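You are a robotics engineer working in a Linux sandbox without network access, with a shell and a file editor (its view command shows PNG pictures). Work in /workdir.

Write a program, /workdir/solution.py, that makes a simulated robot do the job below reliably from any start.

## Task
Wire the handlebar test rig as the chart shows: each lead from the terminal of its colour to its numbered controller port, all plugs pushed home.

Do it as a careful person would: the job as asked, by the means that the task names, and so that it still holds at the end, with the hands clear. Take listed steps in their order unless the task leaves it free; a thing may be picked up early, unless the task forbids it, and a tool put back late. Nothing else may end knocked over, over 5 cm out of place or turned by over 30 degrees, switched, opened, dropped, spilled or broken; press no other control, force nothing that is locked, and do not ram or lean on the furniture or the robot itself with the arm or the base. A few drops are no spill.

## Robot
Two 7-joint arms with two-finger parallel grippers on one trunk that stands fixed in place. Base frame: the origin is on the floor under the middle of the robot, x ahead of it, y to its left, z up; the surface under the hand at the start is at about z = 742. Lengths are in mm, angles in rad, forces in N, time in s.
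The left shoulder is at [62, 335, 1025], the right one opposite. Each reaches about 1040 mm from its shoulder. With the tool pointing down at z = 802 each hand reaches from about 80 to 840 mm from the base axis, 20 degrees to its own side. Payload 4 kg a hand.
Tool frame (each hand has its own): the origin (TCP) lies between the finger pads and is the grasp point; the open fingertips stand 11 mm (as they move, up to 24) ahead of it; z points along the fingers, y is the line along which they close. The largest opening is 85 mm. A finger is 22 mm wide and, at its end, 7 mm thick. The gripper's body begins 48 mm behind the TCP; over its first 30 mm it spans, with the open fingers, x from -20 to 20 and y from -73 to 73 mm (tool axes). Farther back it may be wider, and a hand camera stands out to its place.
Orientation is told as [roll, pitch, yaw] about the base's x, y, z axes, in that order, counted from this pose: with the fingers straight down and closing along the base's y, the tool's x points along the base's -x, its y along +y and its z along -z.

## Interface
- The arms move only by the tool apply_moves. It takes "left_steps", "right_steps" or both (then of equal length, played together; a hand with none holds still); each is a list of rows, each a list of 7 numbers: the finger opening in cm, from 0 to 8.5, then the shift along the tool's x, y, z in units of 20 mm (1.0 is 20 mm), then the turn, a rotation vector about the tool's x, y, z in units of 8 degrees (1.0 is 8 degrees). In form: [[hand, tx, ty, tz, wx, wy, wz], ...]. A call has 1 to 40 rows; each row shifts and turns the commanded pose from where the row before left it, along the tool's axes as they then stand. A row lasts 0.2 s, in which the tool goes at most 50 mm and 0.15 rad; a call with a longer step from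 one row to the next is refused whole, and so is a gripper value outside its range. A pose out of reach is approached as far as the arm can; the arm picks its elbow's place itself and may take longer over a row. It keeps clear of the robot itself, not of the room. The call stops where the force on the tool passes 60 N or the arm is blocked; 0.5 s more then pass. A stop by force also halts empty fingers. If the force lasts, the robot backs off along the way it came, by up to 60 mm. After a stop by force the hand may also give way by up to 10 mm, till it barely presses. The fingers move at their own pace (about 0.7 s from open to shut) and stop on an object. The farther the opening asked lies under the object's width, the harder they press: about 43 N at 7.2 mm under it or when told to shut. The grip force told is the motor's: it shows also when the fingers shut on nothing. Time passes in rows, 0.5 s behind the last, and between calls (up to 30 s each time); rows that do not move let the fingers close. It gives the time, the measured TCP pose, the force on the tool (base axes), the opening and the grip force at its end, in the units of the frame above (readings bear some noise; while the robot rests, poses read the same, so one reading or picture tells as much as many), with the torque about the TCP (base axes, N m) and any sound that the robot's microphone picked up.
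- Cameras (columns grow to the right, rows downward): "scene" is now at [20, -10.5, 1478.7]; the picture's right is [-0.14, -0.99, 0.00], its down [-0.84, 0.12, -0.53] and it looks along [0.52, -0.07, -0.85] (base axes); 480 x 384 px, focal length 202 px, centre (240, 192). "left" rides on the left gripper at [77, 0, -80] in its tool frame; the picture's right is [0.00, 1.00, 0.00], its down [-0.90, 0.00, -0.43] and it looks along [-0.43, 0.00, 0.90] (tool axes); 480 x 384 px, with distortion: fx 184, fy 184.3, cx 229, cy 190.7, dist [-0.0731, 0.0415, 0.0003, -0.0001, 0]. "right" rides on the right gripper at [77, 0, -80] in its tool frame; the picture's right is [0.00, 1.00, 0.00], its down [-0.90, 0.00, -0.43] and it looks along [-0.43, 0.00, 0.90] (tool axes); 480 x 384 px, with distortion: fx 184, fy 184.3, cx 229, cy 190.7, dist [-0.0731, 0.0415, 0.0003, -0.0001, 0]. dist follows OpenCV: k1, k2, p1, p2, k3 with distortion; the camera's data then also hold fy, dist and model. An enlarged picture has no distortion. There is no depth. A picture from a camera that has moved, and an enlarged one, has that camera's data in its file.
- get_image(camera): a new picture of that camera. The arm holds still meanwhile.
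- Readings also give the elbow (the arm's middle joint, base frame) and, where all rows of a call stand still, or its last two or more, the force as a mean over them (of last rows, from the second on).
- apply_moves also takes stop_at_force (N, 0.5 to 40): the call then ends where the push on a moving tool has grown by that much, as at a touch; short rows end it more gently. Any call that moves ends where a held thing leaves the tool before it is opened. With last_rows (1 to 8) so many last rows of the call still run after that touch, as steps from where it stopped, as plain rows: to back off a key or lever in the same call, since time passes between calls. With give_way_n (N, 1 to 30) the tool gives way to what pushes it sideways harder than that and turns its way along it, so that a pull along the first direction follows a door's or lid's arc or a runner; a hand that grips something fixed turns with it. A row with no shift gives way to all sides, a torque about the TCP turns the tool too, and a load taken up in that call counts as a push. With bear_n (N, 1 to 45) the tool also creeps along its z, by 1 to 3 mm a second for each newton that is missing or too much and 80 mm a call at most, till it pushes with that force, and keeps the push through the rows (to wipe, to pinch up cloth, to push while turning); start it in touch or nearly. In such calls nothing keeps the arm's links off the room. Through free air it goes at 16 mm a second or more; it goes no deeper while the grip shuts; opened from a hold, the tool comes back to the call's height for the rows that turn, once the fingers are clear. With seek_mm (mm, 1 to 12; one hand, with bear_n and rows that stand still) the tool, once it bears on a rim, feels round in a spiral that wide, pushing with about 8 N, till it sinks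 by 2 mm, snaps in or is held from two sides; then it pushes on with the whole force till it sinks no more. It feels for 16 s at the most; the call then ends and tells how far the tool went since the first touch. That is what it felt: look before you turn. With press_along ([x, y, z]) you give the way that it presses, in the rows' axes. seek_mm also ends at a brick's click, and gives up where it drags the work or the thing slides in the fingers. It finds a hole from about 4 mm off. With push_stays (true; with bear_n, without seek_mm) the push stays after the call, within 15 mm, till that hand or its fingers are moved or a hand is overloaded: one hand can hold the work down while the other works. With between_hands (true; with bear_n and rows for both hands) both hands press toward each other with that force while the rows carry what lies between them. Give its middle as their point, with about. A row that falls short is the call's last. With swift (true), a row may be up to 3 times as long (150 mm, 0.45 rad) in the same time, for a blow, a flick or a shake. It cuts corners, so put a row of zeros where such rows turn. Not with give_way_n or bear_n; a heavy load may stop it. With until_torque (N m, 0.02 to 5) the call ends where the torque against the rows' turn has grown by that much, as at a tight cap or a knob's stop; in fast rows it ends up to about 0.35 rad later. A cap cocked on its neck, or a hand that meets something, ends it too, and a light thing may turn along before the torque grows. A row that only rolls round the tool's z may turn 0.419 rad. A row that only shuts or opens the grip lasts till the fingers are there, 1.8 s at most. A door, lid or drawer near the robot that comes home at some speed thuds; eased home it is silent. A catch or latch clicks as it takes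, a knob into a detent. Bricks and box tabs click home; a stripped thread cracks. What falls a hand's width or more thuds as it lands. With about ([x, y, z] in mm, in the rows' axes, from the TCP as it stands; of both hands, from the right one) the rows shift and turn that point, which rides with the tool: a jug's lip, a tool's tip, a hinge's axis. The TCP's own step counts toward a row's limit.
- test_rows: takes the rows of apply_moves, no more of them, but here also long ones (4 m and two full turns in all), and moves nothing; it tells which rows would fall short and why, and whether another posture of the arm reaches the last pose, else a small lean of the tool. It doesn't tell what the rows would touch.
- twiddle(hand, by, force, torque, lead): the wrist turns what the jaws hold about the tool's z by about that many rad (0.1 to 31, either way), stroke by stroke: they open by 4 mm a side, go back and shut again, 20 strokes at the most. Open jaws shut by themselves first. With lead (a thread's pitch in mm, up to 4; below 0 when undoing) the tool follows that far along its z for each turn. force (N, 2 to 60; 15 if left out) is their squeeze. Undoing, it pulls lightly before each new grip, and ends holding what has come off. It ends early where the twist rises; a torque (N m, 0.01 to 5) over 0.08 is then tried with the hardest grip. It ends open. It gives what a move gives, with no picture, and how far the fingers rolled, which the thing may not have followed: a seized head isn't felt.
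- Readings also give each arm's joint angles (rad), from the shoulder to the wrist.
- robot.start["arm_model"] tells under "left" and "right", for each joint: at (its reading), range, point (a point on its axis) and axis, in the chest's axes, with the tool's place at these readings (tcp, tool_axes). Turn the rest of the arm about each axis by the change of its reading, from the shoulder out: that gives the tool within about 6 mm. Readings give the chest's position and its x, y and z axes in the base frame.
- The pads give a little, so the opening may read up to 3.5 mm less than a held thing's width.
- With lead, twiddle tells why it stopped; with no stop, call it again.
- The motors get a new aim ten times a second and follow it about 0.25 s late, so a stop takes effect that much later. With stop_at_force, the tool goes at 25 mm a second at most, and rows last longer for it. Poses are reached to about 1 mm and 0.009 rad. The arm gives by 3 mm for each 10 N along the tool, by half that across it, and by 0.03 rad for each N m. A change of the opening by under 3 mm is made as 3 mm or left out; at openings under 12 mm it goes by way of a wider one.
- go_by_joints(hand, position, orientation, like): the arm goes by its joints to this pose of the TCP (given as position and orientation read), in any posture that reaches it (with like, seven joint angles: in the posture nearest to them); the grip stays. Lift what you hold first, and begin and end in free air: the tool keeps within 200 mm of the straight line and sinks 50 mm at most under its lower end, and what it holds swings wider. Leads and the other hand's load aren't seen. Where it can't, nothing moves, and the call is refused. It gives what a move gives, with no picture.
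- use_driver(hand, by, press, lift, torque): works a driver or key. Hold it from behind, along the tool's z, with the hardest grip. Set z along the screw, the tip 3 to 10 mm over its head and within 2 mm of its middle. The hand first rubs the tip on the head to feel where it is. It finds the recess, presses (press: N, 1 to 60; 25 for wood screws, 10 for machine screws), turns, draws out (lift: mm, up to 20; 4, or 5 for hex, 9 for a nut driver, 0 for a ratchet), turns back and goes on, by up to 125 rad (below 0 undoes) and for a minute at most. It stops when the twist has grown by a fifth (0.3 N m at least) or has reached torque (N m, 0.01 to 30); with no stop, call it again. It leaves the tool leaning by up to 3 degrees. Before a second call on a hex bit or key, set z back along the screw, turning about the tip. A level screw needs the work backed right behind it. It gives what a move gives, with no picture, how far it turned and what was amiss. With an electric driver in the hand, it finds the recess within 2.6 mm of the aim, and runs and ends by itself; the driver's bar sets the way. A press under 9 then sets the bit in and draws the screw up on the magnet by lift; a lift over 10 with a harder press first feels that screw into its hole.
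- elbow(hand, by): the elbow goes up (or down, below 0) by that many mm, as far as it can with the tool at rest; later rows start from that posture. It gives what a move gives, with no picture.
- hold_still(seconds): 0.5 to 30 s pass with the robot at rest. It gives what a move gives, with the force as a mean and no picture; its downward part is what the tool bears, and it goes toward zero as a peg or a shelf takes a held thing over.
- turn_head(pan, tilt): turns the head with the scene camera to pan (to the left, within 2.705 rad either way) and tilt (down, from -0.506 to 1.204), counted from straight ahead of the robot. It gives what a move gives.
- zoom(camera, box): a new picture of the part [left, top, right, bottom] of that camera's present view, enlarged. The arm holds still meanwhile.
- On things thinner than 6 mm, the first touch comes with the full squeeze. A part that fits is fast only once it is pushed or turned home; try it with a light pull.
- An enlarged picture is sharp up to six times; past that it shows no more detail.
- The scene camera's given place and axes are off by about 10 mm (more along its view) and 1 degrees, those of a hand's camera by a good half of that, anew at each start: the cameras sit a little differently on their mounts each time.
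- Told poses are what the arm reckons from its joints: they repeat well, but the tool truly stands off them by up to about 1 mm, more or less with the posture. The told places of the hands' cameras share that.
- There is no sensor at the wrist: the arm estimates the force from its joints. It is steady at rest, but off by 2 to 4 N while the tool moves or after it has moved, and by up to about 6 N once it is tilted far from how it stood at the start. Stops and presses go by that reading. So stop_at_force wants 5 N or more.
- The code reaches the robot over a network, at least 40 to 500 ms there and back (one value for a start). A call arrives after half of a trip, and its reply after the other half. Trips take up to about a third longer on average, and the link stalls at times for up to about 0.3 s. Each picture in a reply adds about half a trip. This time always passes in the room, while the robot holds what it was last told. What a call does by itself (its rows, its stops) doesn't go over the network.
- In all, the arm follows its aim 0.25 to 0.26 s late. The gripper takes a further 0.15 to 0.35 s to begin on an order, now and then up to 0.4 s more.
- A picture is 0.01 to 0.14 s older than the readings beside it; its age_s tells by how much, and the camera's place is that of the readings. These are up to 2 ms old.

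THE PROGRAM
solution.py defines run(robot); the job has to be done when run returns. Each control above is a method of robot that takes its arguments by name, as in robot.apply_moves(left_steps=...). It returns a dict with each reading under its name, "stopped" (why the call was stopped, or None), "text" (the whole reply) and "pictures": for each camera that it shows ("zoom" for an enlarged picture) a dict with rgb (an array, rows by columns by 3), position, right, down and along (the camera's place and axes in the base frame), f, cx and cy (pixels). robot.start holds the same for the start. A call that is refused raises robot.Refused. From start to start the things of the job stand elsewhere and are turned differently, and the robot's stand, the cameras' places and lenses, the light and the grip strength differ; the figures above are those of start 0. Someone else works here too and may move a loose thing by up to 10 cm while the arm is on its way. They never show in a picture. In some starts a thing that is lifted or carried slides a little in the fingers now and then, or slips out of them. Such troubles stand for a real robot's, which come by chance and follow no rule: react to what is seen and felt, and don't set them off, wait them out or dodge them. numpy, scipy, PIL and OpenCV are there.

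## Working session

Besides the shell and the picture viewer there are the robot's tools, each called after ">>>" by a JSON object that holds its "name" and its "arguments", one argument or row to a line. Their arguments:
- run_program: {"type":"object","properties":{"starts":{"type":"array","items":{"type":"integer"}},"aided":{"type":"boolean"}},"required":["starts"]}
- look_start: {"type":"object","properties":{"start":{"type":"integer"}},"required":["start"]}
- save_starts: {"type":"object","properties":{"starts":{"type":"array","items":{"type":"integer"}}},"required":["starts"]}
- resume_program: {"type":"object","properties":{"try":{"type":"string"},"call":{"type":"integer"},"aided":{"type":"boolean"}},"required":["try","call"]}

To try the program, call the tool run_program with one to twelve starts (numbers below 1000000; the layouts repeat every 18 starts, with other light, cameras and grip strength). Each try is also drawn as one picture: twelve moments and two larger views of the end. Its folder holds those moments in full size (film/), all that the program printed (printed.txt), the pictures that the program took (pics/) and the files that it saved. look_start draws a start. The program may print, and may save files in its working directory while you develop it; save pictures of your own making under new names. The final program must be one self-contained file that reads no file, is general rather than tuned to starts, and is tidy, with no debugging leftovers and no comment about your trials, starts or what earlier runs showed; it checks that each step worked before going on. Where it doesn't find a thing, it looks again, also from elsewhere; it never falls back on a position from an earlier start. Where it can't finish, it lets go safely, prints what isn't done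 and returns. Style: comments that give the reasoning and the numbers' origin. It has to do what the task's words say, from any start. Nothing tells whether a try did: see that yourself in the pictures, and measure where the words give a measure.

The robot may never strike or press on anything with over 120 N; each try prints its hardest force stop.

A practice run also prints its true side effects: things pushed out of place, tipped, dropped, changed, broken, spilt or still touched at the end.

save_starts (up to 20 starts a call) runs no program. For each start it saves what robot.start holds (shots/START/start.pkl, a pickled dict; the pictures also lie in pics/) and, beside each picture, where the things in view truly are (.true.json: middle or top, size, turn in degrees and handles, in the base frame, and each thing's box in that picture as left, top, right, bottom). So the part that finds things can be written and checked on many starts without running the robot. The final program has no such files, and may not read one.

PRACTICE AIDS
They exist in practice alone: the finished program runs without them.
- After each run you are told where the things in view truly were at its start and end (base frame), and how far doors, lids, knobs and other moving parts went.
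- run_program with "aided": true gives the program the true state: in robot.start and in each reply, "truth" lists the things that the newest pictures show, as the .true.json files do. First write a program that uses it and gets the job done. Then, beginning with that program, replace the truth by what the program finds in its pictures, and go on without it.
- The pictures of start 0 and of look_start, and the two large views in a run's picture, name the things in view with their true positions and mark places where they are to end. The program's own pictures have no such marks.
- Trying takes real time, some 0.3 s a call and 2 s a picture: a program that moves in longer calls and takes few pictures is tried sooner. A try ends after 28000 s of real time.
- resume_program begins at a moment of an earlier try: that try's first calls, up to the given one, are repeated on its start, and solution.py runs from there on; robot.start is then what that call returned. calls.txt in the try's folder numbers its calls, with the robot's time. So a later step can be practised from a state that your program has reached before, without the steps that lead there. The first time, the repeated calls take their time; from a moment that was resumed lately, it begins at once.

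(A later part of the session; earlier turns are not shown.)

```bash
cd /workdir && cat src/10_head.py src/20_view.py src/30_rig.py
```

```text
"""Wire the handlebar test rig as its chart shows."""
import itertools
from dataclasses import dataclass

import cv2
import numpy as np
from scipy import ndimage
from scipy.optimize import least_squares
from scipy.spatial.transform import Rotation

HANDS = ("left", "right")
SIDE = {"left": 1, "right": -1}
UP = np.array([0.0, 0.0, 1.0])
BENCH_GUESS = 742.0
TERMINALS = {"white": 340.0, "red": 250.0, "green": 160.0, "blue": -160.0, "yellow": -250.0}
PORTS = {1: 68.0, 2: 34.0, 3: 0.0, 4: -34.0, 5: -68.0}
SOCKETS = {**TERMINALS, **PORTS}
COLOURS = tuple(TERMINALS)
SOCKET_HEIGHT = 42.0
SOCKET_RADIUS = 8.0
FINGERTIP = 24.0


class Trouble(Exception):
    """A step did not work out."""


class Missing(Trouble):
    """A closer look shows no plug where one seemed to lie."""


def heading(yaw):
    return np.array([np.cos(yaw), np.sin(yaw), 0.0])


def leftward(yaw):
    return np.array([-np.sin(yaw), np.cos(yaw), 0.0])


def wrap(angle):
    return (angle + np.pi) % (2 * np.pi) - np.pi


@dataclass
class Rig:
    """Where the rig stands: the mouth of port 3, and the way that plugs go in."""
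    origin: np.ndarray
    yaw: float

    def point(self, inward, left, up=0.0):
        return self.origin + inward * heading(self.yaw) + left * leftward(self.yaw) + up * UP

    def socket(self, name):
        return self.point(0.0, SOCKETS[name])

    def local(self, points):
        return (points - self.origin) @ np.array([heading(self.yaw), leftward(self.yaw), UP]).T

    @property
    def bench(self):
        return self.origin[2] - SOCKET_HEIGHT


# ---------------------------------------------------------------- pictures

class View:
    """A picture with its camera. `mount` corrects the told place: a shift (mm) and a
    rotation vector, both in the camera's own axes, so it holds wherever the camera goes."""

    def __init__(self, picture, mount=np.zeros(6)):
        self.picture = picture
        self.rgb = picture["rgb"]
        told = np.array([picture["right"], picture["down"], picture["along"]], float)
        self.position = picture["position"] + mount[:3] @ told
        self.axes = Rotation.from_rotvec(mount[3:]).as_matrix() @ told
        self.focal = np.array([picture["f"], picture.get("fy", picture["f"])])
        self.centre = np.array([picture["cx"], picture["cy"]])
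        self.dist = np.array(picture.get("dist", np.zeros(5)), float)

    def project(self, points):
        local = (points - self.position) @ self.axes.T
        depth = np.maximum(local[..., 2], 1e-3)
        x, y = local[..., 0] / depth, local[..., 1] / depth
        k1, k2, p1, p2, k3 = self.dist
        r2 = x * x + y * y
        radial = 1 + r2 * (k1 + r2 * (k2 + r2 * k3))
        bent = np.stack([x * radial + 2 * p1 * x * y + p2 * (r2 + 2 * x * x),
                         y * radial + 2 * p2 * x * y + p1 * (r2 + 2 * y * y)], -1)
        return bent * self.focal + self.centre

    def onto_level(self, points, z):
        """Where the lines of sight through these points meet the level z."""
        sight = points - self.position
        return self.position + sight * (z - self.position[2]) / sight[..., 2:]

    def sample(self, grid):
        """The picture at a grid of points in the room, and which of them it shows."""
        pixels = np.clip(self.project(grid) - 0.5, -1e4, 1e4).astype(np.float32)
        rows, columns = self.rgb.shape[:2]
        shown = ((pixels >= 0) & (pixels <= [columns - 1, rows - 1])).all(-1)
        image = cv2.remap(self.rgb, pixels, None, cv2.INTER_LINEAR, borderMode=cv2.BORDER_REPLICATE)
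        return image.astype(np.float32), shown


def plane_grid(origin, row_axis, row_span, column_axis, column_span, step):
    rows = np.arange(row_span[0], row_span[1] + step / 2, step)
    columns = np.arange(column_span[0], column_span[1] + step / 2, step)
    return origin + rows[:, None, None] * row_axis + columns[None, :, None] * column_axis


def at(grid, row, column):
    """The point of a regular grid at a fractional index."""
    return grid[0, 0] + row * (grid[1, 0] - grid[0, 0]) + column * (grid[0, 1] - grid[0, 0])


def ramp(value, low, high):
    return np.clip((value - low) / (high - low), 0.0, 1.0).astype(np.float32)


def balanced(image, where):
    """Takes out the colour cast: bench, wall and chart are grey, and they fill most of a view."""
    pixels = image[where]
    top = pixels.max(-1)
    grey = pixels[(top > 50) & (top < 250) & (pixels.min(-1) > 0.6 * top)]
    if len(grey) < 50:
        return image
    cast = np.median(grey / grey.mean(-1, keepdims=True), axis=0)
    return image / cast.astype(np.float32)


def hues(image):
    """How surely (0 to 1) each pixel has each of the four strong colours."""
    red, green, blue = np.moveaxis(image, -1, 0)
    top = image.max(-1) + 12.0
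    return {
        "red": ramp((red - np.maximum(green, blue)) / top, 0.15, 0.40) * ramp(green / top, 0.65, 0.5),
        "yellow": ramp((np.minimum(red, green) - blue) / top, 0.20, 0.45) * ramp(green / top, 0.45, 0.6),
        "green": ramp((green - np.maximum(red, blue)) / top, 0.08, 0.25),
        "blue": ramp((blue - np.maximum(red, green)) / top, 0.10, 0.28),
    }


# ---------------------------------------------------------------- finding the rig

def rough_rig(view):
    """Finds the rig, to a few cm, by the pattern of its four coloured terminal blocks."""
    step = 5.0
    level = np.array([0.0, 0.0, BENCH_GUESS + SOCKET_HEIGHT])
    best_score, best = 0.0, None
    for yaw in np.radians(np.arange(-30, 31, 2)):
        grid = plane_grid(level, heading(yaw), (250, 1000), leftward(yaw), (-900, 900), step)
        image, shown = view.sample(grid)
        colours = hues(balanced(image, shown))
        score = 1.0
        for name, strength in colours.items():
            block = cv2.blur(strength * shown, (9, 13))
            beside = cv2.blur(strength * shown, (33, 13))
            score = score * np.roll(np.clip(block - beside, 0.02, 1), -int(TERMINALS[name] / step), axis=1)
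        row, column = np.unravel_index(score.argmax(), score.shape)
        if score[row, column] > best_score:
            best_score, best = score[row, column], Rig(grid[row, column] - 15 * heading(yaw), yaw)
    return best if best_score ** 0.25 > 0.12 else None


def dark_discs(view, rig):
    """Points on the rig's front plane where the picture shows a disc like a socket's."""
    step = 0.5
    grid = plane_grid(rig.origin, UP, (-60, 60), leftward(rig.yaw), (-320, 410), step)
    image, shown = view.sample(grid)
    light = cv2.GaussianBlur(np.log(image.max(-1) + 10), (0, 0), 1.0)
    radius = np.hypot(*np.mgrid[-21:22, -21:22]) * step
    pattern = ramp(radius, SOCKET_RADIUS - 1, SOCKET_RADIUS + 1) + 0.3 * np.exp(-(radius - 3.5) ** 2)
    inside = (radius < SOCKET_RADIUS + 2.5).astype(np.float32)
    inside /= inside.sum()
    pattern = (pattern - (pattern * inside).sum()).astype(np.float32)
    spread = cv2.filter2D(light ** 2, -1, inside) - cv2.filter2D(light, -1, inside) ** 2
    match = cv2.filter2D(light, -1, pattern * inside) / np.sqrt((spread + 1e-3) * (pattern ** 2 * inside).sum())
    match *= ndimage.minimum_filter(shown, 43)
    peaks = np.argwhere((match > 0.6) & (match == ndimage.maximum_filter(match, 21)))

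    turn = np.linspace(0, 2 * np.pi, 48, endpoint=False)
    oval = np.stack([turn * 0 + 1, np.sin(turn), np.cos(turn), np.sin(2 * turn), np.cos(2 * turn)], 1)
    reach = np.arange(SOCKET_RADIUS - 2.5, SOCKET_RADIUS + 2.6, 0.125) / step
    discs = []
    for row, column in peaks.astype(float):
        for _ in range(3):
            spokes = ndimage.map_coordinates(
                light, [row + np.outer(np.sin(turn), reach), column + np.outer(np.cos(turn), reach)], order=1)
            rise = np.gradient(spokes, axis=1)
            rise = np.maximum(rise - 0.5 * rise.max(1, keepdims=True), 0) + 1e-9
            edge = (rise * reach).sum(1) / rise.sum(1)
            fit = np.linalg.lstsq(oval, edge, rcond=None)[0]
            row, column = row + fit[1], column + fit[2]
        if (edge - oval @ fit).std() * step < 0.3:
            discs.append(at(grid, row, column))
    return np.array(discs).reshape(-1, 3)


def find_sockets(view, rig, doubt):
    """{socket: pixel}. Every pair of discs is tried as every pair of sockets; the pairing that
    explains most discs wins. The ports repeat every 34 mm, so a tie counts as not found."""
    discs = dark_discs(view, rig)
    flat = rig.local(view.onto_level(discs, rig.origin[2]))
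    spots = flat[:, 1] + 1j * flat[:, 0]
    names = sorted(SOCKETS, key=SOCKETS.get)
    places = np.array([SOCKETS[name] for name in names])
    pairings = set()
    for i, j in itertools.permutations(range(len(spots)), 2):
        for a, b in itertools.combinations(range(len(places)), 2):
            stretch = (spots[j] - spots[i]) / (places[b] - places[a])
            if abs(stretch - 1) > 0.2 or abs(spots[i] - places[a]) > doubt:
                continue
            miss = np.abs((spots[i] + stretch * (places - places[a]))[:, None] - spots)
            pairings.add(tuple((k, miss[k].argmin()) for k in range(len(places)) if miss[k].min() < 3.0))
    ranked = sorted(pairings, key=len, reverse=True)
    if not ranked or len(ranked[0]) < (3 if doubt < 17 else 4):
        return {}
    if any(len(other) == len(ranked[0]) and not set(other) & set(ranked[0]) for other in ranked[1:]):
        return {}
    return {names[k]: view.project(discs[i]) for k, i in ranked[0]}


def adjust(sightings, rig, rig_doubt, mount_doubt):
    """The camera's mount and the rig's place that best explain the sockets seen.
    sightings: [(picture, {socket: pixel})]. Also gives the typical miss left, in mm."""
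    def misses(x):
        moved = Rig(rig.origin + x[6:9], rig.yaw + x[9])
        out = []
        for picture, seen in sightings:
            view = View(picture, x[:6])
            points = np.array([moved.socket(name) for name in seen])
            scale = np.linalg.norm(points - view.position, axis=1, keepdims=True) / view.focal
            out.append(((view.project(points) - list(seen.values())) * scale).ravel())
        return np.concatenate(out)

    noise = 0.3
    doubt = np.repeat([mount_doubt, mount_doubt / 570, rig_doubt, rig_doubt / 300], [3, 3, 3, 1])
    x = least_squares(lambda x: np.r_[misses(x) / noise, x / doubt], np.zeros(10),
                      x_scale=doubt, loss="soft_l1", f_scale=2.0).x
    return x[:6], Rig(rig.origin + x[6:9], rig.yaw + x[9]), np.sqrt(np.mean(misses(x) ** 2))


def read_chart(view, rig):
    """{colour: port}, or None. Each coloured line on the chart runs level to the circle of its
    port, and the circles count from the top. White shows no line, so its row is the one left."""
    grid = plane_grid(rig.point(170, 0), -UP, (-450, 0), -leftward(rig.yaw), (-330, 330), 1.5)
    image, shown = view.sample(grid)
    ends = {}
    for colour, strength in hues(balanced(image, shown)).items():
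        parts, _ = ndimage.label(ndimage.binary_closing(strength * shown > 0.5, np.ones((1, 5))))
        lines = [(k + 1, box) for k, box in enumerate(ndimage.find_objects(parts))
                 if box[1].stop - box[1].start > max(80, 3 * (box[0].stop - box[0].start))]
        if len(lines) != 1:
            return None
        label, (_, columns) = lines[0]
        ends[colour] = np.array([np.nonzero(parts[:, columns.stop - 8:columns.stop] == label)[0].mean(), columns.stop])
    heights = np.sort([end[0] for end in ends.values()])
    pitch = np.median(np.diff(heights))
    rows = {colour: int(round((end[0] - heights[0]) / pitch)) for colour, end in ends.items()}
    if len(set(rows.values())) < 4 or max(rows.values()) > 4:
        return None
    slope, first = np.polyfit(list(rows.values()), list(ends.values()), 1)

    def circle(row):
        y, x = first + row * slope
        return cv2.getRectSubPix(image.min(-1), (int(pitch), int(0.8 * pitch)), (x + 0.45 * pitch, y)).ravel()

    typical = np.mean([circle(row) for row in rows.values()], axis=0)
    free = [row for row in range(max(rows.values()) - 4, 5) if row not in rows.values()]
    rows["white"] = max(free, key=lambda row: np.corrcoef(circle(row), typical)[0, 1])
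    return {colour: row - min(rows.values()) + 1 for colour, row in rows.items()}
```

```bash
cd /workdir && cat src/40_leads.py src/50_arm.py
```

```text
# ---------------------------------------------------------------- finding plugs and cords

PLUG_RADIUS = 6.0
PIN_TIP, BODY_FRONT, BODY_REAR, BOOT_END = 24.0, 14.0, -14.5, -24.0
CORD_LENGTH = 420.0


@dataclass
class Plug:
    colour: str
    centre: np.ndarray
    yaw: float
    score: float = 1.0

    def point(self, along, left=0.0, up=0.0):
        return self.centre + along * heading(self.yaw) + left * leftward(self.yaw) + up * UP

    def patch(self, along, across):
        return plane_grid(self.centre, heading(self.yaw), along, leftward(self.yaw), across, 1.0)


class Plan:
    """Pictures from one camera, redrawn as seen from straight above, for things at one level."""

    def __init__(self, views, origin, yaw, ahead, across, step):
        self.view, self.step = views[0], step
        self.grid = plane_grid(origin, heading(yaw), ahead, leftward(yaw), across, step)
        images, masks = zip(*(view.sample(self.grid) for view in views))
        weights = np.array([ndimage.distance_transform_edt(mask) + 1e-3 for mask in masks], np.float32)[..., None]
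        self.shown = np.any(masks, axis=0)
        self.image = image = balanced((weights * images).sum(0) / weights.sum(0), self.shown)
        top = image.max(-1)
        coarse = cv2.resize(top, None, fx=step / 2, fy=step / 2, interpolation=cv2.INTER_AREA)
        ground = cv2.medianBlur(np.clip(coarse, 0, 255).astype(np.uint8), 25).astype(np.float32)
        ground = cv2.resize(cv2.GaussianBlur(ground, (0, 0), 2), top.shape[::-1]) + 5
        self.maps = hues(image)
        coloured = np.max(list(self.maps.values()), axis=0)
        self.maps["white"] = ramp(image.min(-1) / ground, 1.03, 1.18) * (1 - coloured)
        self.maps["dark"] = ramp(top / ground, 0.75, 0.5) * (1 - coloured)
        for name in self.maps:
            self.maps[name] *= self.shown
        self.others = {colour: np.max([self.maps[other] for other in COLOURS if other != colour], axis=0)
                       for colour in COLOURS}

    def values(self, layer, points):
        index = [(points - self.grid[0, 0]) @ (axis - self.grid[0, 0]) / self.step ** 2
                 for axis in (self.grid[1, 0], self.grid[0, 1])]
        return ndimage.map_coordinates(layer, index, order=1)

    def mean(self, layer, centres, yaws, along, across):
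        """Mean of a layer over a set of points in the frame of each of many trial plugs."""
        a, b = (v.ravel() for v in np.meshgrid(along, across))
        cos, sin = np.cos(yaws)[..., None], np.sin(yaws)[..., None]
        offsets = np.stack([a * cos - b * sin, a * sin + b * cos, 0 * a * cos], -1)
        return self.values(layer, centres[..., None, :] + offsets).mean(-1)

    def likeness(self, colour, centres, yaws):
        """How much like a plug (0 to 1): a coloured body, bare beside and ahead, a black boot.
        What another cord hides counts in part."""
        def part(name, along, across, credit=0.0):
            seen = self.mean(self.maps[name], centres, yaws, along, across)
            return seen + credit * self.mean(self.others[colour], centres, yaws, along, across) if credit else seen
        body = np.minimum(*(part(colour, np.linspace(-11, 11, 7), [side * 2.5, side * 4], 0.6) for side in (-1, 1)))
        beside = part(colour, np.linspace(-20, 12, 5), [-10, 10])
        ahead = part(colour, [20, 24, 28], [-3, 0, 3])
        boot = part("dark", [-22, -20, -18], [-1.5, 0, 1.5], 0.55)
        tail = np.max([part(colour, [-28, -32], [left]) for left in (-3, 0, 3)], axis=0)
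        return np.clip(body - 0.7 * beside - 0.4 * ahead, 0, 1) * (0.3 + 0.55 * boot + 0.15 * tail)

    def plugs(self, colour):
        """Everything that looks like a plug of this colour, the likeliest first."""
        size = int(9 / self.step) | 1
        thick = cv2.blur(self.maps[colour], (size, size))
        thick -= cv2.blur(self.maps[colour], (4 * size + 1, 4 * size + 1))
        seeds = np.argwhere((thick > 0.3) & (thick == ndimage.maximum_filter(thick, size)))
        yaws = np.radians(np.arange(0, 360, 8))[:, None]
        slide = np.arange(-14, 15, 2.0)[:, None] * np.stack([np.cos(yaws), np.sin(yaws), 0 * yaws], -1)
        found = []
        for row, column in seeds:
            centres = self.grid[row, column] + slide
            scores = self.likeness(colour, centres, yaws)
            k, j = np.unravel_index(scores.argmax(), scores.shape)
            if scores[k, j] > 0.25:
                found.append(self.refine(Plug(colour, centres[k, j], yaws[k, 0])))
        kept = []
        for plug in sorted(found, key=lambda p: -p.score):
            if plug.score > 0.35 and all(np.linalg.norm(plug.point(along) - other.point(along)) > 11
                                         for other in kept for along in (0, -20)):
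                kept.append(plug)
        return kept

    def refine(self, plug):
        """Shifts and turns the plug till its outline fits: inside it the body's colour and the
        boot's black count for it, bare bench against it, and a cord on top not at all."""
        body = 2 * self.maps[plug.colour] + self.others[plug.colour] - 1
        boot = 2 * self.maps["dark"] + self.others[plug.colour] - 1
        for size in (2.0, 1.0, 1.0, 0.5, 0.25):
            along, left, turn = size * np.array(list(itertools.product((0, -1, 1), repeat=3))).T
            centres, yaws = plug.point(along[:, None], left[:, None]), plug.yaw + turn / 25
            fit = 4 * self.mean(body, centres, yaws, np.linspace(BODY_REAR, BODY_FRONT, 20), np.linspace(-6.5, 6.5, 14)) \
                + self.mean(boot, centres, yaws, np.linspace(BOOT_END, BODY_REAR, 8), np.linspace(-3.8, 3.8, 8))
            plug = Plug(plug.colour, centres[fit.argmax()], wrap(yaws[fit.argmax()]))
        plug.score = float(self.likeness(plug.colour, plug.centre, np.array(plug.yaw)))
        return plug

    def room(self, taken, height):
        """A layer that gives the distance (mm) to the nearest thing in `taken`. A cord may hang
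        in the air, so it is counted all along its line of sight up to that height."""
        taken = ndimage.binary_opening(taken > 0.5, np.ones((2, 2))).astype(np.float32)
        smeared = [self.values(taken, self.view.onto_level(self.grid + up * UP, self.grid[0, 0, 2])) 
                   for up in np.arange(0, height + 1, 6)]
        return (ndimage.distance_transform_edt(np.max(smeared, axis=0) < 0.5) * self.step).astype(np.float32)

    def trace(self, colour, point, yaw):
        """Follows a cord from a point on it, also under other cords. Gives a point every 5 mm."""
        trail, sure = [point], 1
        turns = np.radians(np.arange(-40, 41, 4))
        while len(trail) < min(sure + 8, CORD_LENGTH / 5 + 4):
            own, hidden = (self.mean(layer, trail[-1], yaw + turns, [3, 5, 7, 10], [-1, 0, 1])
                           for layer in (self.maps[colour], self.others[colour]))
            best = (own + 0.3 * hidden - 0.3 * np.abs(turns)).argmax()
            yaw += turns[best]
            trail.append(trail[-1] + 5 * heading(yaw))
            if own[best] > 0.4:
                sure = len(trail)
        return np.array(trail[:sure])

    def gap(self, colour, rig, socket):
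        """By how much the plug in this socket stands short of home, or None if there is none."""
        gaps, lefts = (v.ravel() for v in np.meshgrid(np.arange(-3, 12, 0.5), np.arange(-3, 3.1, 1.0)))
        centres, yaw = rig.point(-(BODY_FRONT + gaps[:, None]), SOCKETS[socket] + lefts[:, None]), np.array(rig.yaw)
        boot = self.mean(self.maps["dark"], centres, yaw, np.linspace(BOOT_END + 2, BODY_REAR, 8), [-2, 0, 2])
        body = self.mean(self.maps[colour], centres, yaw, np.linspace(BODY_REAR + 3, BODY_REAR + 10, 8), [-3, 0, 3])
        cord = self.mean(self.maps[colour], centres, yaw, np.linspace(BOOT_END - 5, BOOT_END, 6), [0])
        best = (boot + body + cord).argmax()
        log("  seat", socket, gaps[best], lefts[best], boot[best], body[best], cord[best])
        return gaps[best] if body[best] > 0.5 and boot[best] + cord[best] > 0.6 else None


# ---------------------------------------------------------------- the plug in the hand

@dataclass
class Hold:
    """How a plug sits between the fingers, in the tool's axes: its middle, and how far its nose dips."""
    centre: np.ndarray
    dip: float = 0.0

    @property
    def forward(self):
        return np.array([-np.cos(self.dip), 0.0, np.sin(self.dip)])

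    def point(self, along, up=0.0):
        return self.centre + along * self.forward - up * np.array([np.sin(self.dip), 0.0, np.cos(self.dip)])


def summit(signal, near):
    """The middle of the peak at this index, to a fraction of a sample."""
    index = np.arange(max(near - 5, 0), min(near + 6, len(signal)))
    weight = np.maximum(signal[index] - 0.5 * signal[index].max(), 0) + 1e-9
    return weight @ index / weight.sum()


def measure_hold(view, pose, lying, colour):
    """How the plug sits in the fingers, or None if no clean plug is seen there. `lying` is the
    hold that a plug would have that lay flat on the bench."""
    position, axes = pose
    camera = (view.position - position) @ axes
    sight = (lying.centre - camera) * [1, 0, 1]
    distance = np.linalg.norm(sight)
    sight /= distance
    onward = np.array([-sight[2], 0.0, sight[0]])
    step, first = 0.1, -30.0
    strip, _ = view.sample(position + plane_grid(lying.centre, onward, (first, 34), np.eye(3)[1], (-8, 8), step) @ axes.T)
    line = np.log(strip[:, 72:89] + 12).mean(1)

    rise = ndimage.gaussian_filter1d(line.max(1), 1.5, order=1)
    strength, start, end = max((min(-rise[i], rise[j]), i, j) for i in range(5, 280) for j in range(i + 50, i + 120))
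    if strength < 0.05:
        return None
    start, end = summit(-rise, start), summit(rise, end)
    row = int(start + 0.45 * (end - start))
    sideways = ndimage.gaussian_filter1d(strip[row - 6:row + 7].max(-1).mean(0), 1.2, order=1)
    width = summit(sideways, 100 + sideways[100:131].argmax()) - summit(-sideways, 30 + sideways[30:61].argmin())

    def place(point):
        return ((point - camera) @ onward * distance / ((point - camera) @ sight) - first) / step

    def misses(x, front):
        hold = Hold(np.array([x[0], 0.0, x[1]]), x[2])
        along = BOOT_END + 10 * (row - place(hold.point(BOOT_END))) / (place(hold.point(BOOT_END + 10)) - place(hold.point(BOOT_END)))
        boot = (7.15 + 0.27 * (along + 18.1)) * distance / ((hold.point(along) - camera) @ sight) / step
        lowest = max(hold.point(along, -radius)[2] for along, radius in ((BODY_REAR, 6), (BODY_FRONT, 6), (PIN_TIP, 1.5)))
        return [place(hold.point(-23.8, 2.0)) - start, place(hold.point(-14.6, 4.0)) - end,
                0.0 if front is None else (place(hold.point(13.6, 5.5)) - front) / 1.5, (boot - width) / 0.6,
                (lowest - lying.centre[2] - PLUG_RADIUS) / 1.2, (x[0] - lying.centre[0]) / 6, x[2] / 0.3]

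    def fit(front):
        x = least_squares(misses, [*lying.centre[[0, 2]], 0.01], args=(front,), x_scale=[1, 1, 0.05], loss="soft_l1").x
        return Hold(np.array([x[0], 0.0, x[1]]), x[2]), np.abs(misses(x, front)[:3]).max()

    change = np.linalg.norm(ndimage.gaussian_filter1d(line, 1.5, axis=0, order=1), axis=1)
    change -= ndimage.median_filter(change, 21)
    likely = np.exp(-0.5 * ((np.arange(len(change)) - place(fit(None)[0].point(13.6, 5.5))) * step / 2.0) ** 2)
    front = summit(change, (np.minimum(change, 0.04) * likely).argmax())
    hold, miss = fit(front)
    body = hues(strip[int(end) + 15:int(front) - 15, 40:121])
    foreign = np.max([body[other] for other in body if other != colour], axis=0).mean()
    own = body[colour].mean() if colour in body else 1.0
    log("  hold", hold.centre - lying.centre, np.degrees(hold.dip), "miss", miss, "edge", strength, change[int(front)], "foreign", foreign, "own", own)
    measure_hold.last = strip, (start, end, front, row, width)
    return hold if miss < 6 and foreign < 0.08 and own > 0.6 else None


# ---------------------------------------------------------------- moving

FINGERS_DOWN = np.diag([-1.0, 1.0, -1.0])
CAMERA_PLACE = np.array([77.0, 0.0, -80.0])
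CAMERA_AXES = np.array([[0.0, 1.0, 0.0], [-0.903, 0.0, -0.43], [-0.43, 0.0, 0.903]])
EASY_POSTURE = [-0.7, 0.35, -0.7, 1.6, 0.25, 1.3, 2.5]


def tool_axes(yaw, pitch=0.0, roll=0.0):
    return Rotation.from_euler("xyz", [roll, pitch, yaw]).as_matrix() @ FINGERS_DOWN


class Arm:
    """One arm with its gripper and camera."""

    def __init__(self, robot, name):
        self.robot, self.name = robot, name
        self.reply = robot.start
        self.aim = self.pose
        self.jaws = 85.0
        self.mount = np.zeros(6)
        self.rig = None
        self.parked = False

    def read(self, what):
        return np.array(self.reply[f"{self.name}_{what}"], float)

    @property
    def pose(self):
        roll, pitch, yaw = self.read("orientation")
        return self.read("position"), tool_axes(yaw, pitch, roll)

    def rows(self, path, step, turn):
        rows = []
        position, axes = self.aim
        for goal, goal_axes in path:
            twist = Rotation.from_matrix(axes.T @ goal_axes).as_rotvec()
            count = int(max(np.linalg.norm(goal - position) / step, np.linalg.norm(twist) / turn)) + 1
            for _ in range(count):
                shift = axes.T @ (goal - position) / count
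                rows.append([float(v) for v in (self.jaws / 10, *shift / 20, *np.degrees(twist) / count / 8)])
                axes = axes @ Rotation.from_rotvec(twist / count).as_matrix()
            position = goal
        return rows

    def can_follow(self, path):
        reply = self.robot.test_rows(**{f"{self.name}_steps": self.rows(path, 150.0, 0.5)})
        return "fall short" not in reply["text"]

    def move(self, *path, step=40.0, jaws=None, **options):
        """Goes through the poses in straight lines. Tells whether it got to the last one."""
        if jaws is not None:
            self.jaws = jaws
        self.parked = False
        rows = self.rows(path, step, 0.12)
        for first in range(0, len(rows), 40):
            self.reply = self.robot.apply_moves(**{f"{self.name}_steps": rows[first:first + 40]}, **options)
            if self.reply["stopped"] or "out of reach" in self.reply["text"]:
                self.aim = self.pose
                return False
        self.aim = path[-1]
        return True

    def shift(self, by, **options):
        return self.move((self.aim[0] + by, self.aim[1]), **options)

    def park(self):
        if self.parked:
            return
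        side = SIDE[self.name]
        position, yaw = np.array([430.0, side * 430.0, 1030.0]), side * 0.45
        lifted = np.r_[self.aim[0][:2], max(self.aim[0][2], 930.0)]
        if not self.move((lifted, self.aim[1]), (position, tool_axes(yaw)), step=48.0) or \
                np.abs(self.read("joint angles") - EASY_POSTURE).max() > 0.8:
            self.reply = self.robot.go_by_joints(hand=self.name, position=position.tolist(),
                                                 orientation=[0.0, 0.0, yaw], like=EASY_POSTURE)
            self.aim = (position, tool_axes(yaw))
        self.parked = True

    def look(self):
        return View(self.robot.get_image(camera=self.name)["pictures"][self.name], self.mount)

    def look_at(self, points):
        """An enlarged picture of the points. The camera's pose follows from the tool's."""
        position, axes = self.pose
        right, down, along = CAMERA_AXES @ axes.T
        whole = dict(self.robot.start["pictures"][self.name],
                     position=position + axes @ CAMERA_PLACE, right=right, down=down, along=along)
        reply = self.robot.zoom(camera=self.name, box=zoom_box(View(whole, self.mount), points))
        return View(reply["pictures"]["zoom"], self.mount)


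def zoom_box(view, points):
    """The smallest box of the picture's shape that holds the points."""
    pixels = view.project(points)
    size = np.array(view.rgb.shape[1::-1], float)
    half = size * np.clip((np.ptp(pixels, axis=0) / size).max(), 1 / 6, 1) / 2
    middle = np.clip((pixels.min(0) + pixels.max(0)) / 2, half, size - half)
    return [int(round(v)) for v in (*(middle - half), *(middle + half))]
```

```bash
cd /workdir && cat src/60_job.py | sed -n 1,300p
```

```text
# ---------------------------------------------------------------- finding one's bearings

class Survey:
    """Finds the rig, reads the chart and calibrates all three cameras on the sockets."""

    def __init__(self, robot, arms):
        self.robot, self.arms = robot, arms
        self.scene_mount = np.zeros(6)
        rig = self.find_rig()
        self.chart = self.find_chart(rig)
        for arm in arms:
            self.calibrate(arm, rig)
            arm.park()
            rig = arm.rig
        self.rig = Rig(np.mean([arm.rig.origin for arm in arms], axis=0), np.mean([arm.rig.yaw for arm in arms]))
        self.calibrate_scene()

    def scene_zoom(self, points):
        reply = self.robot.zoom(camera="scene", box=zoom_box(self.scene, np.array(points)))
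        return View(reply["pictures"]["zoom"], self.scene_mount)

    def bench_views(self):
        return [self.scene_zoom([self.rig.point(inward, left, -SOCKET_HEIGHT) for inward in (-370, 50) for left in span])
                for span in ((-30, 480), (-440, 70))]

    def find_rig(self):
        for arm in self.arms:
            arm.park()
        for pan in (None, 0.0, 0.5, -0.5):
            if pan is not None:
                self.robot.turn_head(pan=pan, tilt=0.9)
            self.scene = View(self.robot.get_image(camera="scene")["pictures"]["scene"])
            rig = rough_rig(self.scene)
            if rig is not None:
                return rig
        raise Trouble("the rig is not to be seen")

    def chart_views(self, rig):
        for left, top in ((280, 400), (380, 500), (200, 350)):
            yield self.scene_zoom([rig.point(inward, side * left, up) for inward, up in ((100, 0), (200, top)) for side in (-1, 1)])
        for arm in self.arms:
            arm.move((rig.point(-130, SIDE[arm.name] * 120, 300), tool_axes(rig.yaw, np.radians(-45))))
            view = arm.look()
            arm.park()
            yield view

    def find_chart(self, rig):
        readings = []
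        for view in self.chart_views(rig):
            reading = read_chart(view, rig)
            log("chart", reading)
            if reading in readings:
                return reading
            if reading is not None:
                readings.append(reading)
        if len(readings) != 1:
            raise Trouble("the chart can't be read")
        return readings[0]

    def calibrate(self, arm, rough):
        side, sightings, rig = SIDE[arm.name], [], rough
        stations = [(70, 0, -35, 0, 130), (40, 40, -25, 0, 90), (90, 5, -20, 25, 90),
                    (90, 5, -20, -25, 90), (110, 0, -8, 0, 90), (140, -10, -45, 0, 90)]
        for left, yaw, pitch, roll, reach in stations * 2:
            axes = tool_axes(rig.yaw + side * np.radians(yaw), np.radians(pitch), np.radians(roll))
            arm.move((rig.point(0, side * left) - reach * axes[:, 2], axes), jaws=85.0)
            view = arm.look()
            seen = find_sockets(view, rig, 16 if sightings else 50)
            if seen:
                sightings.append((view.picture, seen))
                arm.mount, rig, miss = adjust(sightings, rough, 50.0, 6.0)
                log("cal", arm.name, len(seen), arm.mount[:3], rig.origin, np.degrees(rig.yaw), miss)
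            if len(sightings) == len(stations):
                break
        if len(sightings) < 3 or miss > 1.5:
            raise Trouble(f"the {arm.name} hand's camera does not find the sockets")
        arm.rig = rig

    def calibrate_scene(self):
        sightings = []
        for reach in (0, 1, 2):
            views = self.bench_views() if not reach else [
                self.scene_zoom([self.rig.point(0, left + side * 120 * reach) for side in (-1, 1)]) for left in (170, -100)]
            sightings += [(view.picture, seen) for view in views if (seen := find_sockets(view, self.rig, 45))]
            if sum(len(seen) for _, seen in sightings) >= 10:
                break
        if sightings:
            self.scene_mount, _, miss = adjust(sightings, self.rig, 0.05, 12.0)
            self.scene = View(self.scene.picture, self.scene_mount)
            log("scene", [len(s) for _, s in sightings], self.scene_mount, miss)


# ---------------------------------------------------------------- handling a plug

GRIP_AT = -4.0
JAWS = 22.0
FINGER_HALF_WIDTH, FINGER_THICKNESS = 11.0, 7.0
HOME = PIN_TIP - BODY_FRONT
SKIM, CARRY, HOVER = 13.5, 70.0, 115.0


def lying_hold(height):
    """The hold on a plug that lies flat, gripped with the fingertips so high above the bench."""
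    return Hold(np.array([GRIP_AT, 0.0, FINGERTIP + height - PLUG_RADIUS]))


class Hand(Arm):
    """An arm that takes, carries, plugs in and lays down."""

    def over(self, plug, height, flip=0.0):
        """The pose for gripping the plug, with the fingertips so high above the bench."""
        return np.r_[plug.point(GRIP_AT)[:2], self.rig.bench + FINGERTIP + height], tool_axes(plug.yaw + flip)

    def before(self, socket, hold, lean, depth, up=0.0):
        """The pose that puts the pin's tip so deep into the socket, in line with it. Leaning
        turns the hand about the plug's axis toward its own shoulder, which lengthens its reach."""
        axes = Rotation.from_euler("ZXY", [self.rig.yaw, -SIDE[self.name] * lean, -hold.dip]).as_matrix() @ FINGERS_DOWN
        return self.rig.point(depth, SOCKETS[socket], up) - axes @ hold.point(PIN_TIP), axes

    def way_to(self, socket, hold, lean):
        return [self.before(socket, hold, lean, depth, up) for depth, up in ((-65, 34), (-22, 34), (-22, 0))]

    def can_grip(self, plug, flip=0.0, then=()):
        position, axes = self.over(plug, 1, flip)
        tips = position + np.array([[x, y, 0] for x in (-11, 11) for y in (-18, 18)]) @ axes.T
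        if self.rig.local(tips)[:, 0].max() > -18 or self.rig.local(position + 105 * axes[:, 0])[0] > 25:
            return False
        return self.can_follow([self.over(plug, height, flip) for height in (HOVER, 1, CARRY)] + list(then))

    def gently(self, *path, force=8.0, **options):
        if not self.move(*path, step=20.0, stop_at_force=force, **options):
            raise Trouble("the hand was stopped on its way")

    def look_down(self, point, yaw, level, aside=0.0):
        """A close plan of the surroundings of a point, from nearly straight above."""
        lookout = np.r_[point[:2], self.rig.bench + FINGERTIP + HOVER] + 50 * heading(yaw) + aside * leftward(yaw)
        lookout -= max(0.0, self.rig.local(lookout)[0] + 10) * heading(self.rig.yaw)
        self.move((lookout, tool_axes(yaw)), jaws=JAWS, step=48.0)
        middle = np.r_[point[:2], level]
        view = self.look_at(plane_grid(middle, heading(yaw), (-55, 55), leftward(yaw), (-55, 55), 110).reshape(-1, 3))
        return Plan([view], middle, yaw, (-110, 90), (-100, 100), 0.5)

    def find_again(self, plug, flip=0.0):
        for aside in (0.0, 45.0 * SIDE[self.name]):
            plan = self.look_down(plug.centre, plug.yaw + flip, self.rig.bench + PLUG_RADIUS, aside)
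            near = [found for found in plan.plugs(plug.colour) if np.linalg.norm(found.centre - plug.centre) < 30]
            if near and abs(wrap(near[0].yaw - plug.yaw)) < 0.8:
                return near[0], plan
        raise Missing("the plug is not where it seemed to be")

    def landing(self, plug, plan):
        """None if the open fingers have room round the plug; else the nearest place for shut ones."""
        offset = plan.grid - plug.centre
        along, across = offset @ heading(plug.yaw), offset @ leftward(plug.yaw)
        itself = (np.abs(across) < 10) & (along > -45) & (along < PIN_TIP + 4)
        room = plan.room(np.maximum(plan.others[plug.colour], plan.maps[plug.colour] * ~itself), SOCKET_HEIGHT)
        length = (GRIP_AT - FINGER_HALF_WIDTH, GRIP_AT + FINGER_HALF_WIDTH)
        self.snagged = plan.values(room, plug.patch((0, PIN_TIP), (-6, 6))).min() < 4
        if plan.values(room, plug.patch(length, (-JAWS / 2 - FINGER_THICKNESS, JAWS / 2 + FINGER_THICKNESS))).min() > 2:
            return None
        shifts = plane_grid(np.zeros(3), heading(plug.yaw), (-45, 45), leftward(plug.yaw), (-45, 45), 3.0).reshape(-1, 3)
        for shift in sorted(shifts, key=np.linalg.norm):
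            tips = plug.patch(length, (-FINGER_THICKNESS, FINGER_THICKNESS)) + shift
            if plan.values(room, tips).min() > 3.5 and self.rig.local(tips)[..., 0].max() < -25:
                return Plug(plug.colour, plug.centre + shift, plug.yaw)
        raise Trouble("no room for the fingers")

    def touch_down(self, plug, flip=0.0):
        """Lowers the fingers till they touch, and tells how high above the bench that is."""
        self.move(self.over(plug, -4, flip), step=4.0, stop_at_force=5)
        return self.pose[0][2] - FINGERTIP - self.rig.bench

    def take(self, plug, flip=0.0):
        """Grips the plug and lifts it."""
        plug, plan = self.find_again(plug, flip)
        landing = self.landing(plug, plan)
        log("take", self.name, self.rig.local(plug.centre)[:2], np.degrees(plug.yaw), plug.score,
            "landing", landing and (landing.centre - plug.centre)[:2], "snagged", self.snagged)
        if landing is None:
            self.move(self.over(plug, CARRY, flip), self.over(plug, 20, flip))
        else:
            self.move(self.over(landing, CARRY, flip), jaws=0.0)
            self.shift(0)
            self.gently(self.over(landing, SKIM, flip), self.over(plug, SKIM, flip))
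            self.shift(0, jaws=JAWS)
            self.look_in_hand()
        lowest = self.touch_down(plug, flip) + 1
        for height in [lowest] + [height for height in (4.5,) if height > lowest + 1.5]:
            self.move(self.over(plug, height, flip), jaws=JAWS)
            self.shift(0, jaws=0.0)
            log("  grip", height, self.read("opening"))
            if self.read("opening") < 13.2:
                break
        if not 9.0 < self.read("opening") < 14.0:
            raise Trouble("the fingers did not close on the plug")
        self.lying = lying_hold(height)
        if not flip:
            self.feel_hold(plug.colour)
        if self.snagged:
            self.gently(self.over(Plug(plug.colour, plug.point(-25), plug.yaw), height + 1, flip))
        self.gently((np.r_[self.aim[0][:2], self.rig.bench + FINGERTIP + CARRY], self.aim[1]))

    @property
    def holding(self):
        return self.jaws == 0 and self.read("opening") > 2.0

    def look_in_hand(self):
        position, axes = self.pose
        return self.look_at(position + np.array([[x, y, 19.0] for x in (-55, 32) for y in (-20, 20)]) @ axes.T)

    def feel_hold(self, colour):
        if not self.holding:
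            raise Trouble("the plug has slipped from the fingers")
        hold = measure_hold(self.look_in_hand(), self.pose, self.lying, colour)
        if hold is None:
            raise Trouble("the plug is not cleanly in the fingers")
        return hold

    def depth(self, hold):
        position, axes = self.pose
        return self.rig.local(position + axes @ hold.point(PIN_TIP))[0]

    @property
    def snapped(self):
        return "snap" in str(self.reply.get("heard"))

    def push(self, socket, hold, lean):
        """Pushes straight in, 5 mm of aim at a time, till the plug is home or will not go on.
        Tells whether it snapped."""
        snapped = arrived = False
        for aim in np.arange(max(5, self.depth(hold) + 3), 46, 5):
            self.move(self.before(socket, hold, lean, aim), step=3.0)
            force = -self.read("wrist_force") @ heading(self.rig.yaw)
            log("  push", aim, self.depth(hold), force, self.reply.get("heard"))
            snapped |= self.snapped
            if arrived or (force > 12 and self.depth(hold) < 0.8):
                break
            arrived = snapped or self.depth(hold) > HOME
        return snapped

    def seek(self, hold):
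        self.move(self.pose)
        self.reply = self.robot.apply_moves(**{f"{self.name}_steps": [[0.0] * 7] * 2}, bear_n=40, seek_mm=6,
                                            press_along=hold.forward.tolist())
        self.aim = self.pose
        log("  seek", self.depth(hold), self.reply.get("heard"), self.reply["stopped"])
        return self.snapped

    def seat(self, colour, socket, lean):
        """Pushes the held plug home and lets go of it."""
        def looks_home():
            return self.depth(self.feel_hold(colour)) > HOME - 1
        for _ in range(3):
            hold = self.feel_hold(colour)
            corners = np.array([[-FINGER_HALF_WIDTH, 0, z] for z in (-5, FINGERTIP)])
            if not -0.2 < hold.dip < 0.5 or ((corners - hold.centre) @ hold.forward).max() > BODY_FRONT - 1:
                raise Trouble("the plug sits badly in the fingers")
            if self.depth(hold) < -6:
                self.gently(self.before(socket, hold, lean, -12))
            if self.push(socket, hold, lean) or looks_home() or self.seek(hold) or looks_home():
                self.move(self.pose)
                self.shift(0, jaws=JAWS - 1)
                self.shift(-50 * self.aim[1][:, 2] - 5 * heading(self.rig.yaw), step=15.0)
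                return
            self.move(self.before(socket, hold, lean, -22), step=4.0)
        raise Trouble("the plug does not go in")

    def reseat(self, colour, socket, gap):
        """Takes a plug that stands out of its socket, where it is, and pushes it home."""
        self.lying = lying_hold(1.0)
        self.move(self.before(socket, self.lying, 0.0, HOME - gap, 45), jaws=JAWS - 2)
        self.gently(self.before(socket, self.lying, 0.0, HOME - gap))
        self.shift(0, jaws=0.0)
        self.seat(colour, socket, 0.0)

    def lay(self, spot, flip=0.0):
        """Lays down what the hand holds."""
        self.gently(self.over(spot, CARRY, flip), self.over(spot, 20, flip))
        self.touch_down(spot, flip)
        self.let_go()

    def let_go(self):
        self.shift(UP)
        self.shift(0, jaws=36.0 if self.holding else JAWS)
        self.move((np.r_[self.aim[0][:2], max(self.aim[0][2], self.rig.bench + FINGERTIP + CARRY)], self.aim[1]), step=12.0)


# ---------------------------------------------------------------- the job

SHOULDERS = {name: np.array([62.0, side * 335.0]) for name, side in SIDE.items()}
ARM_REACH = 715.0
LEANS = np.radians([0, 20, 35])
FIELD = ((-290.0, -70.0), (-320.0, 385.0))


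def within(points, bounds):
    return np.all([(points[..., k] >= low) & (points[..., k] <= high) for k, (low, high) in enumerate(bounds)], axis=0)
```

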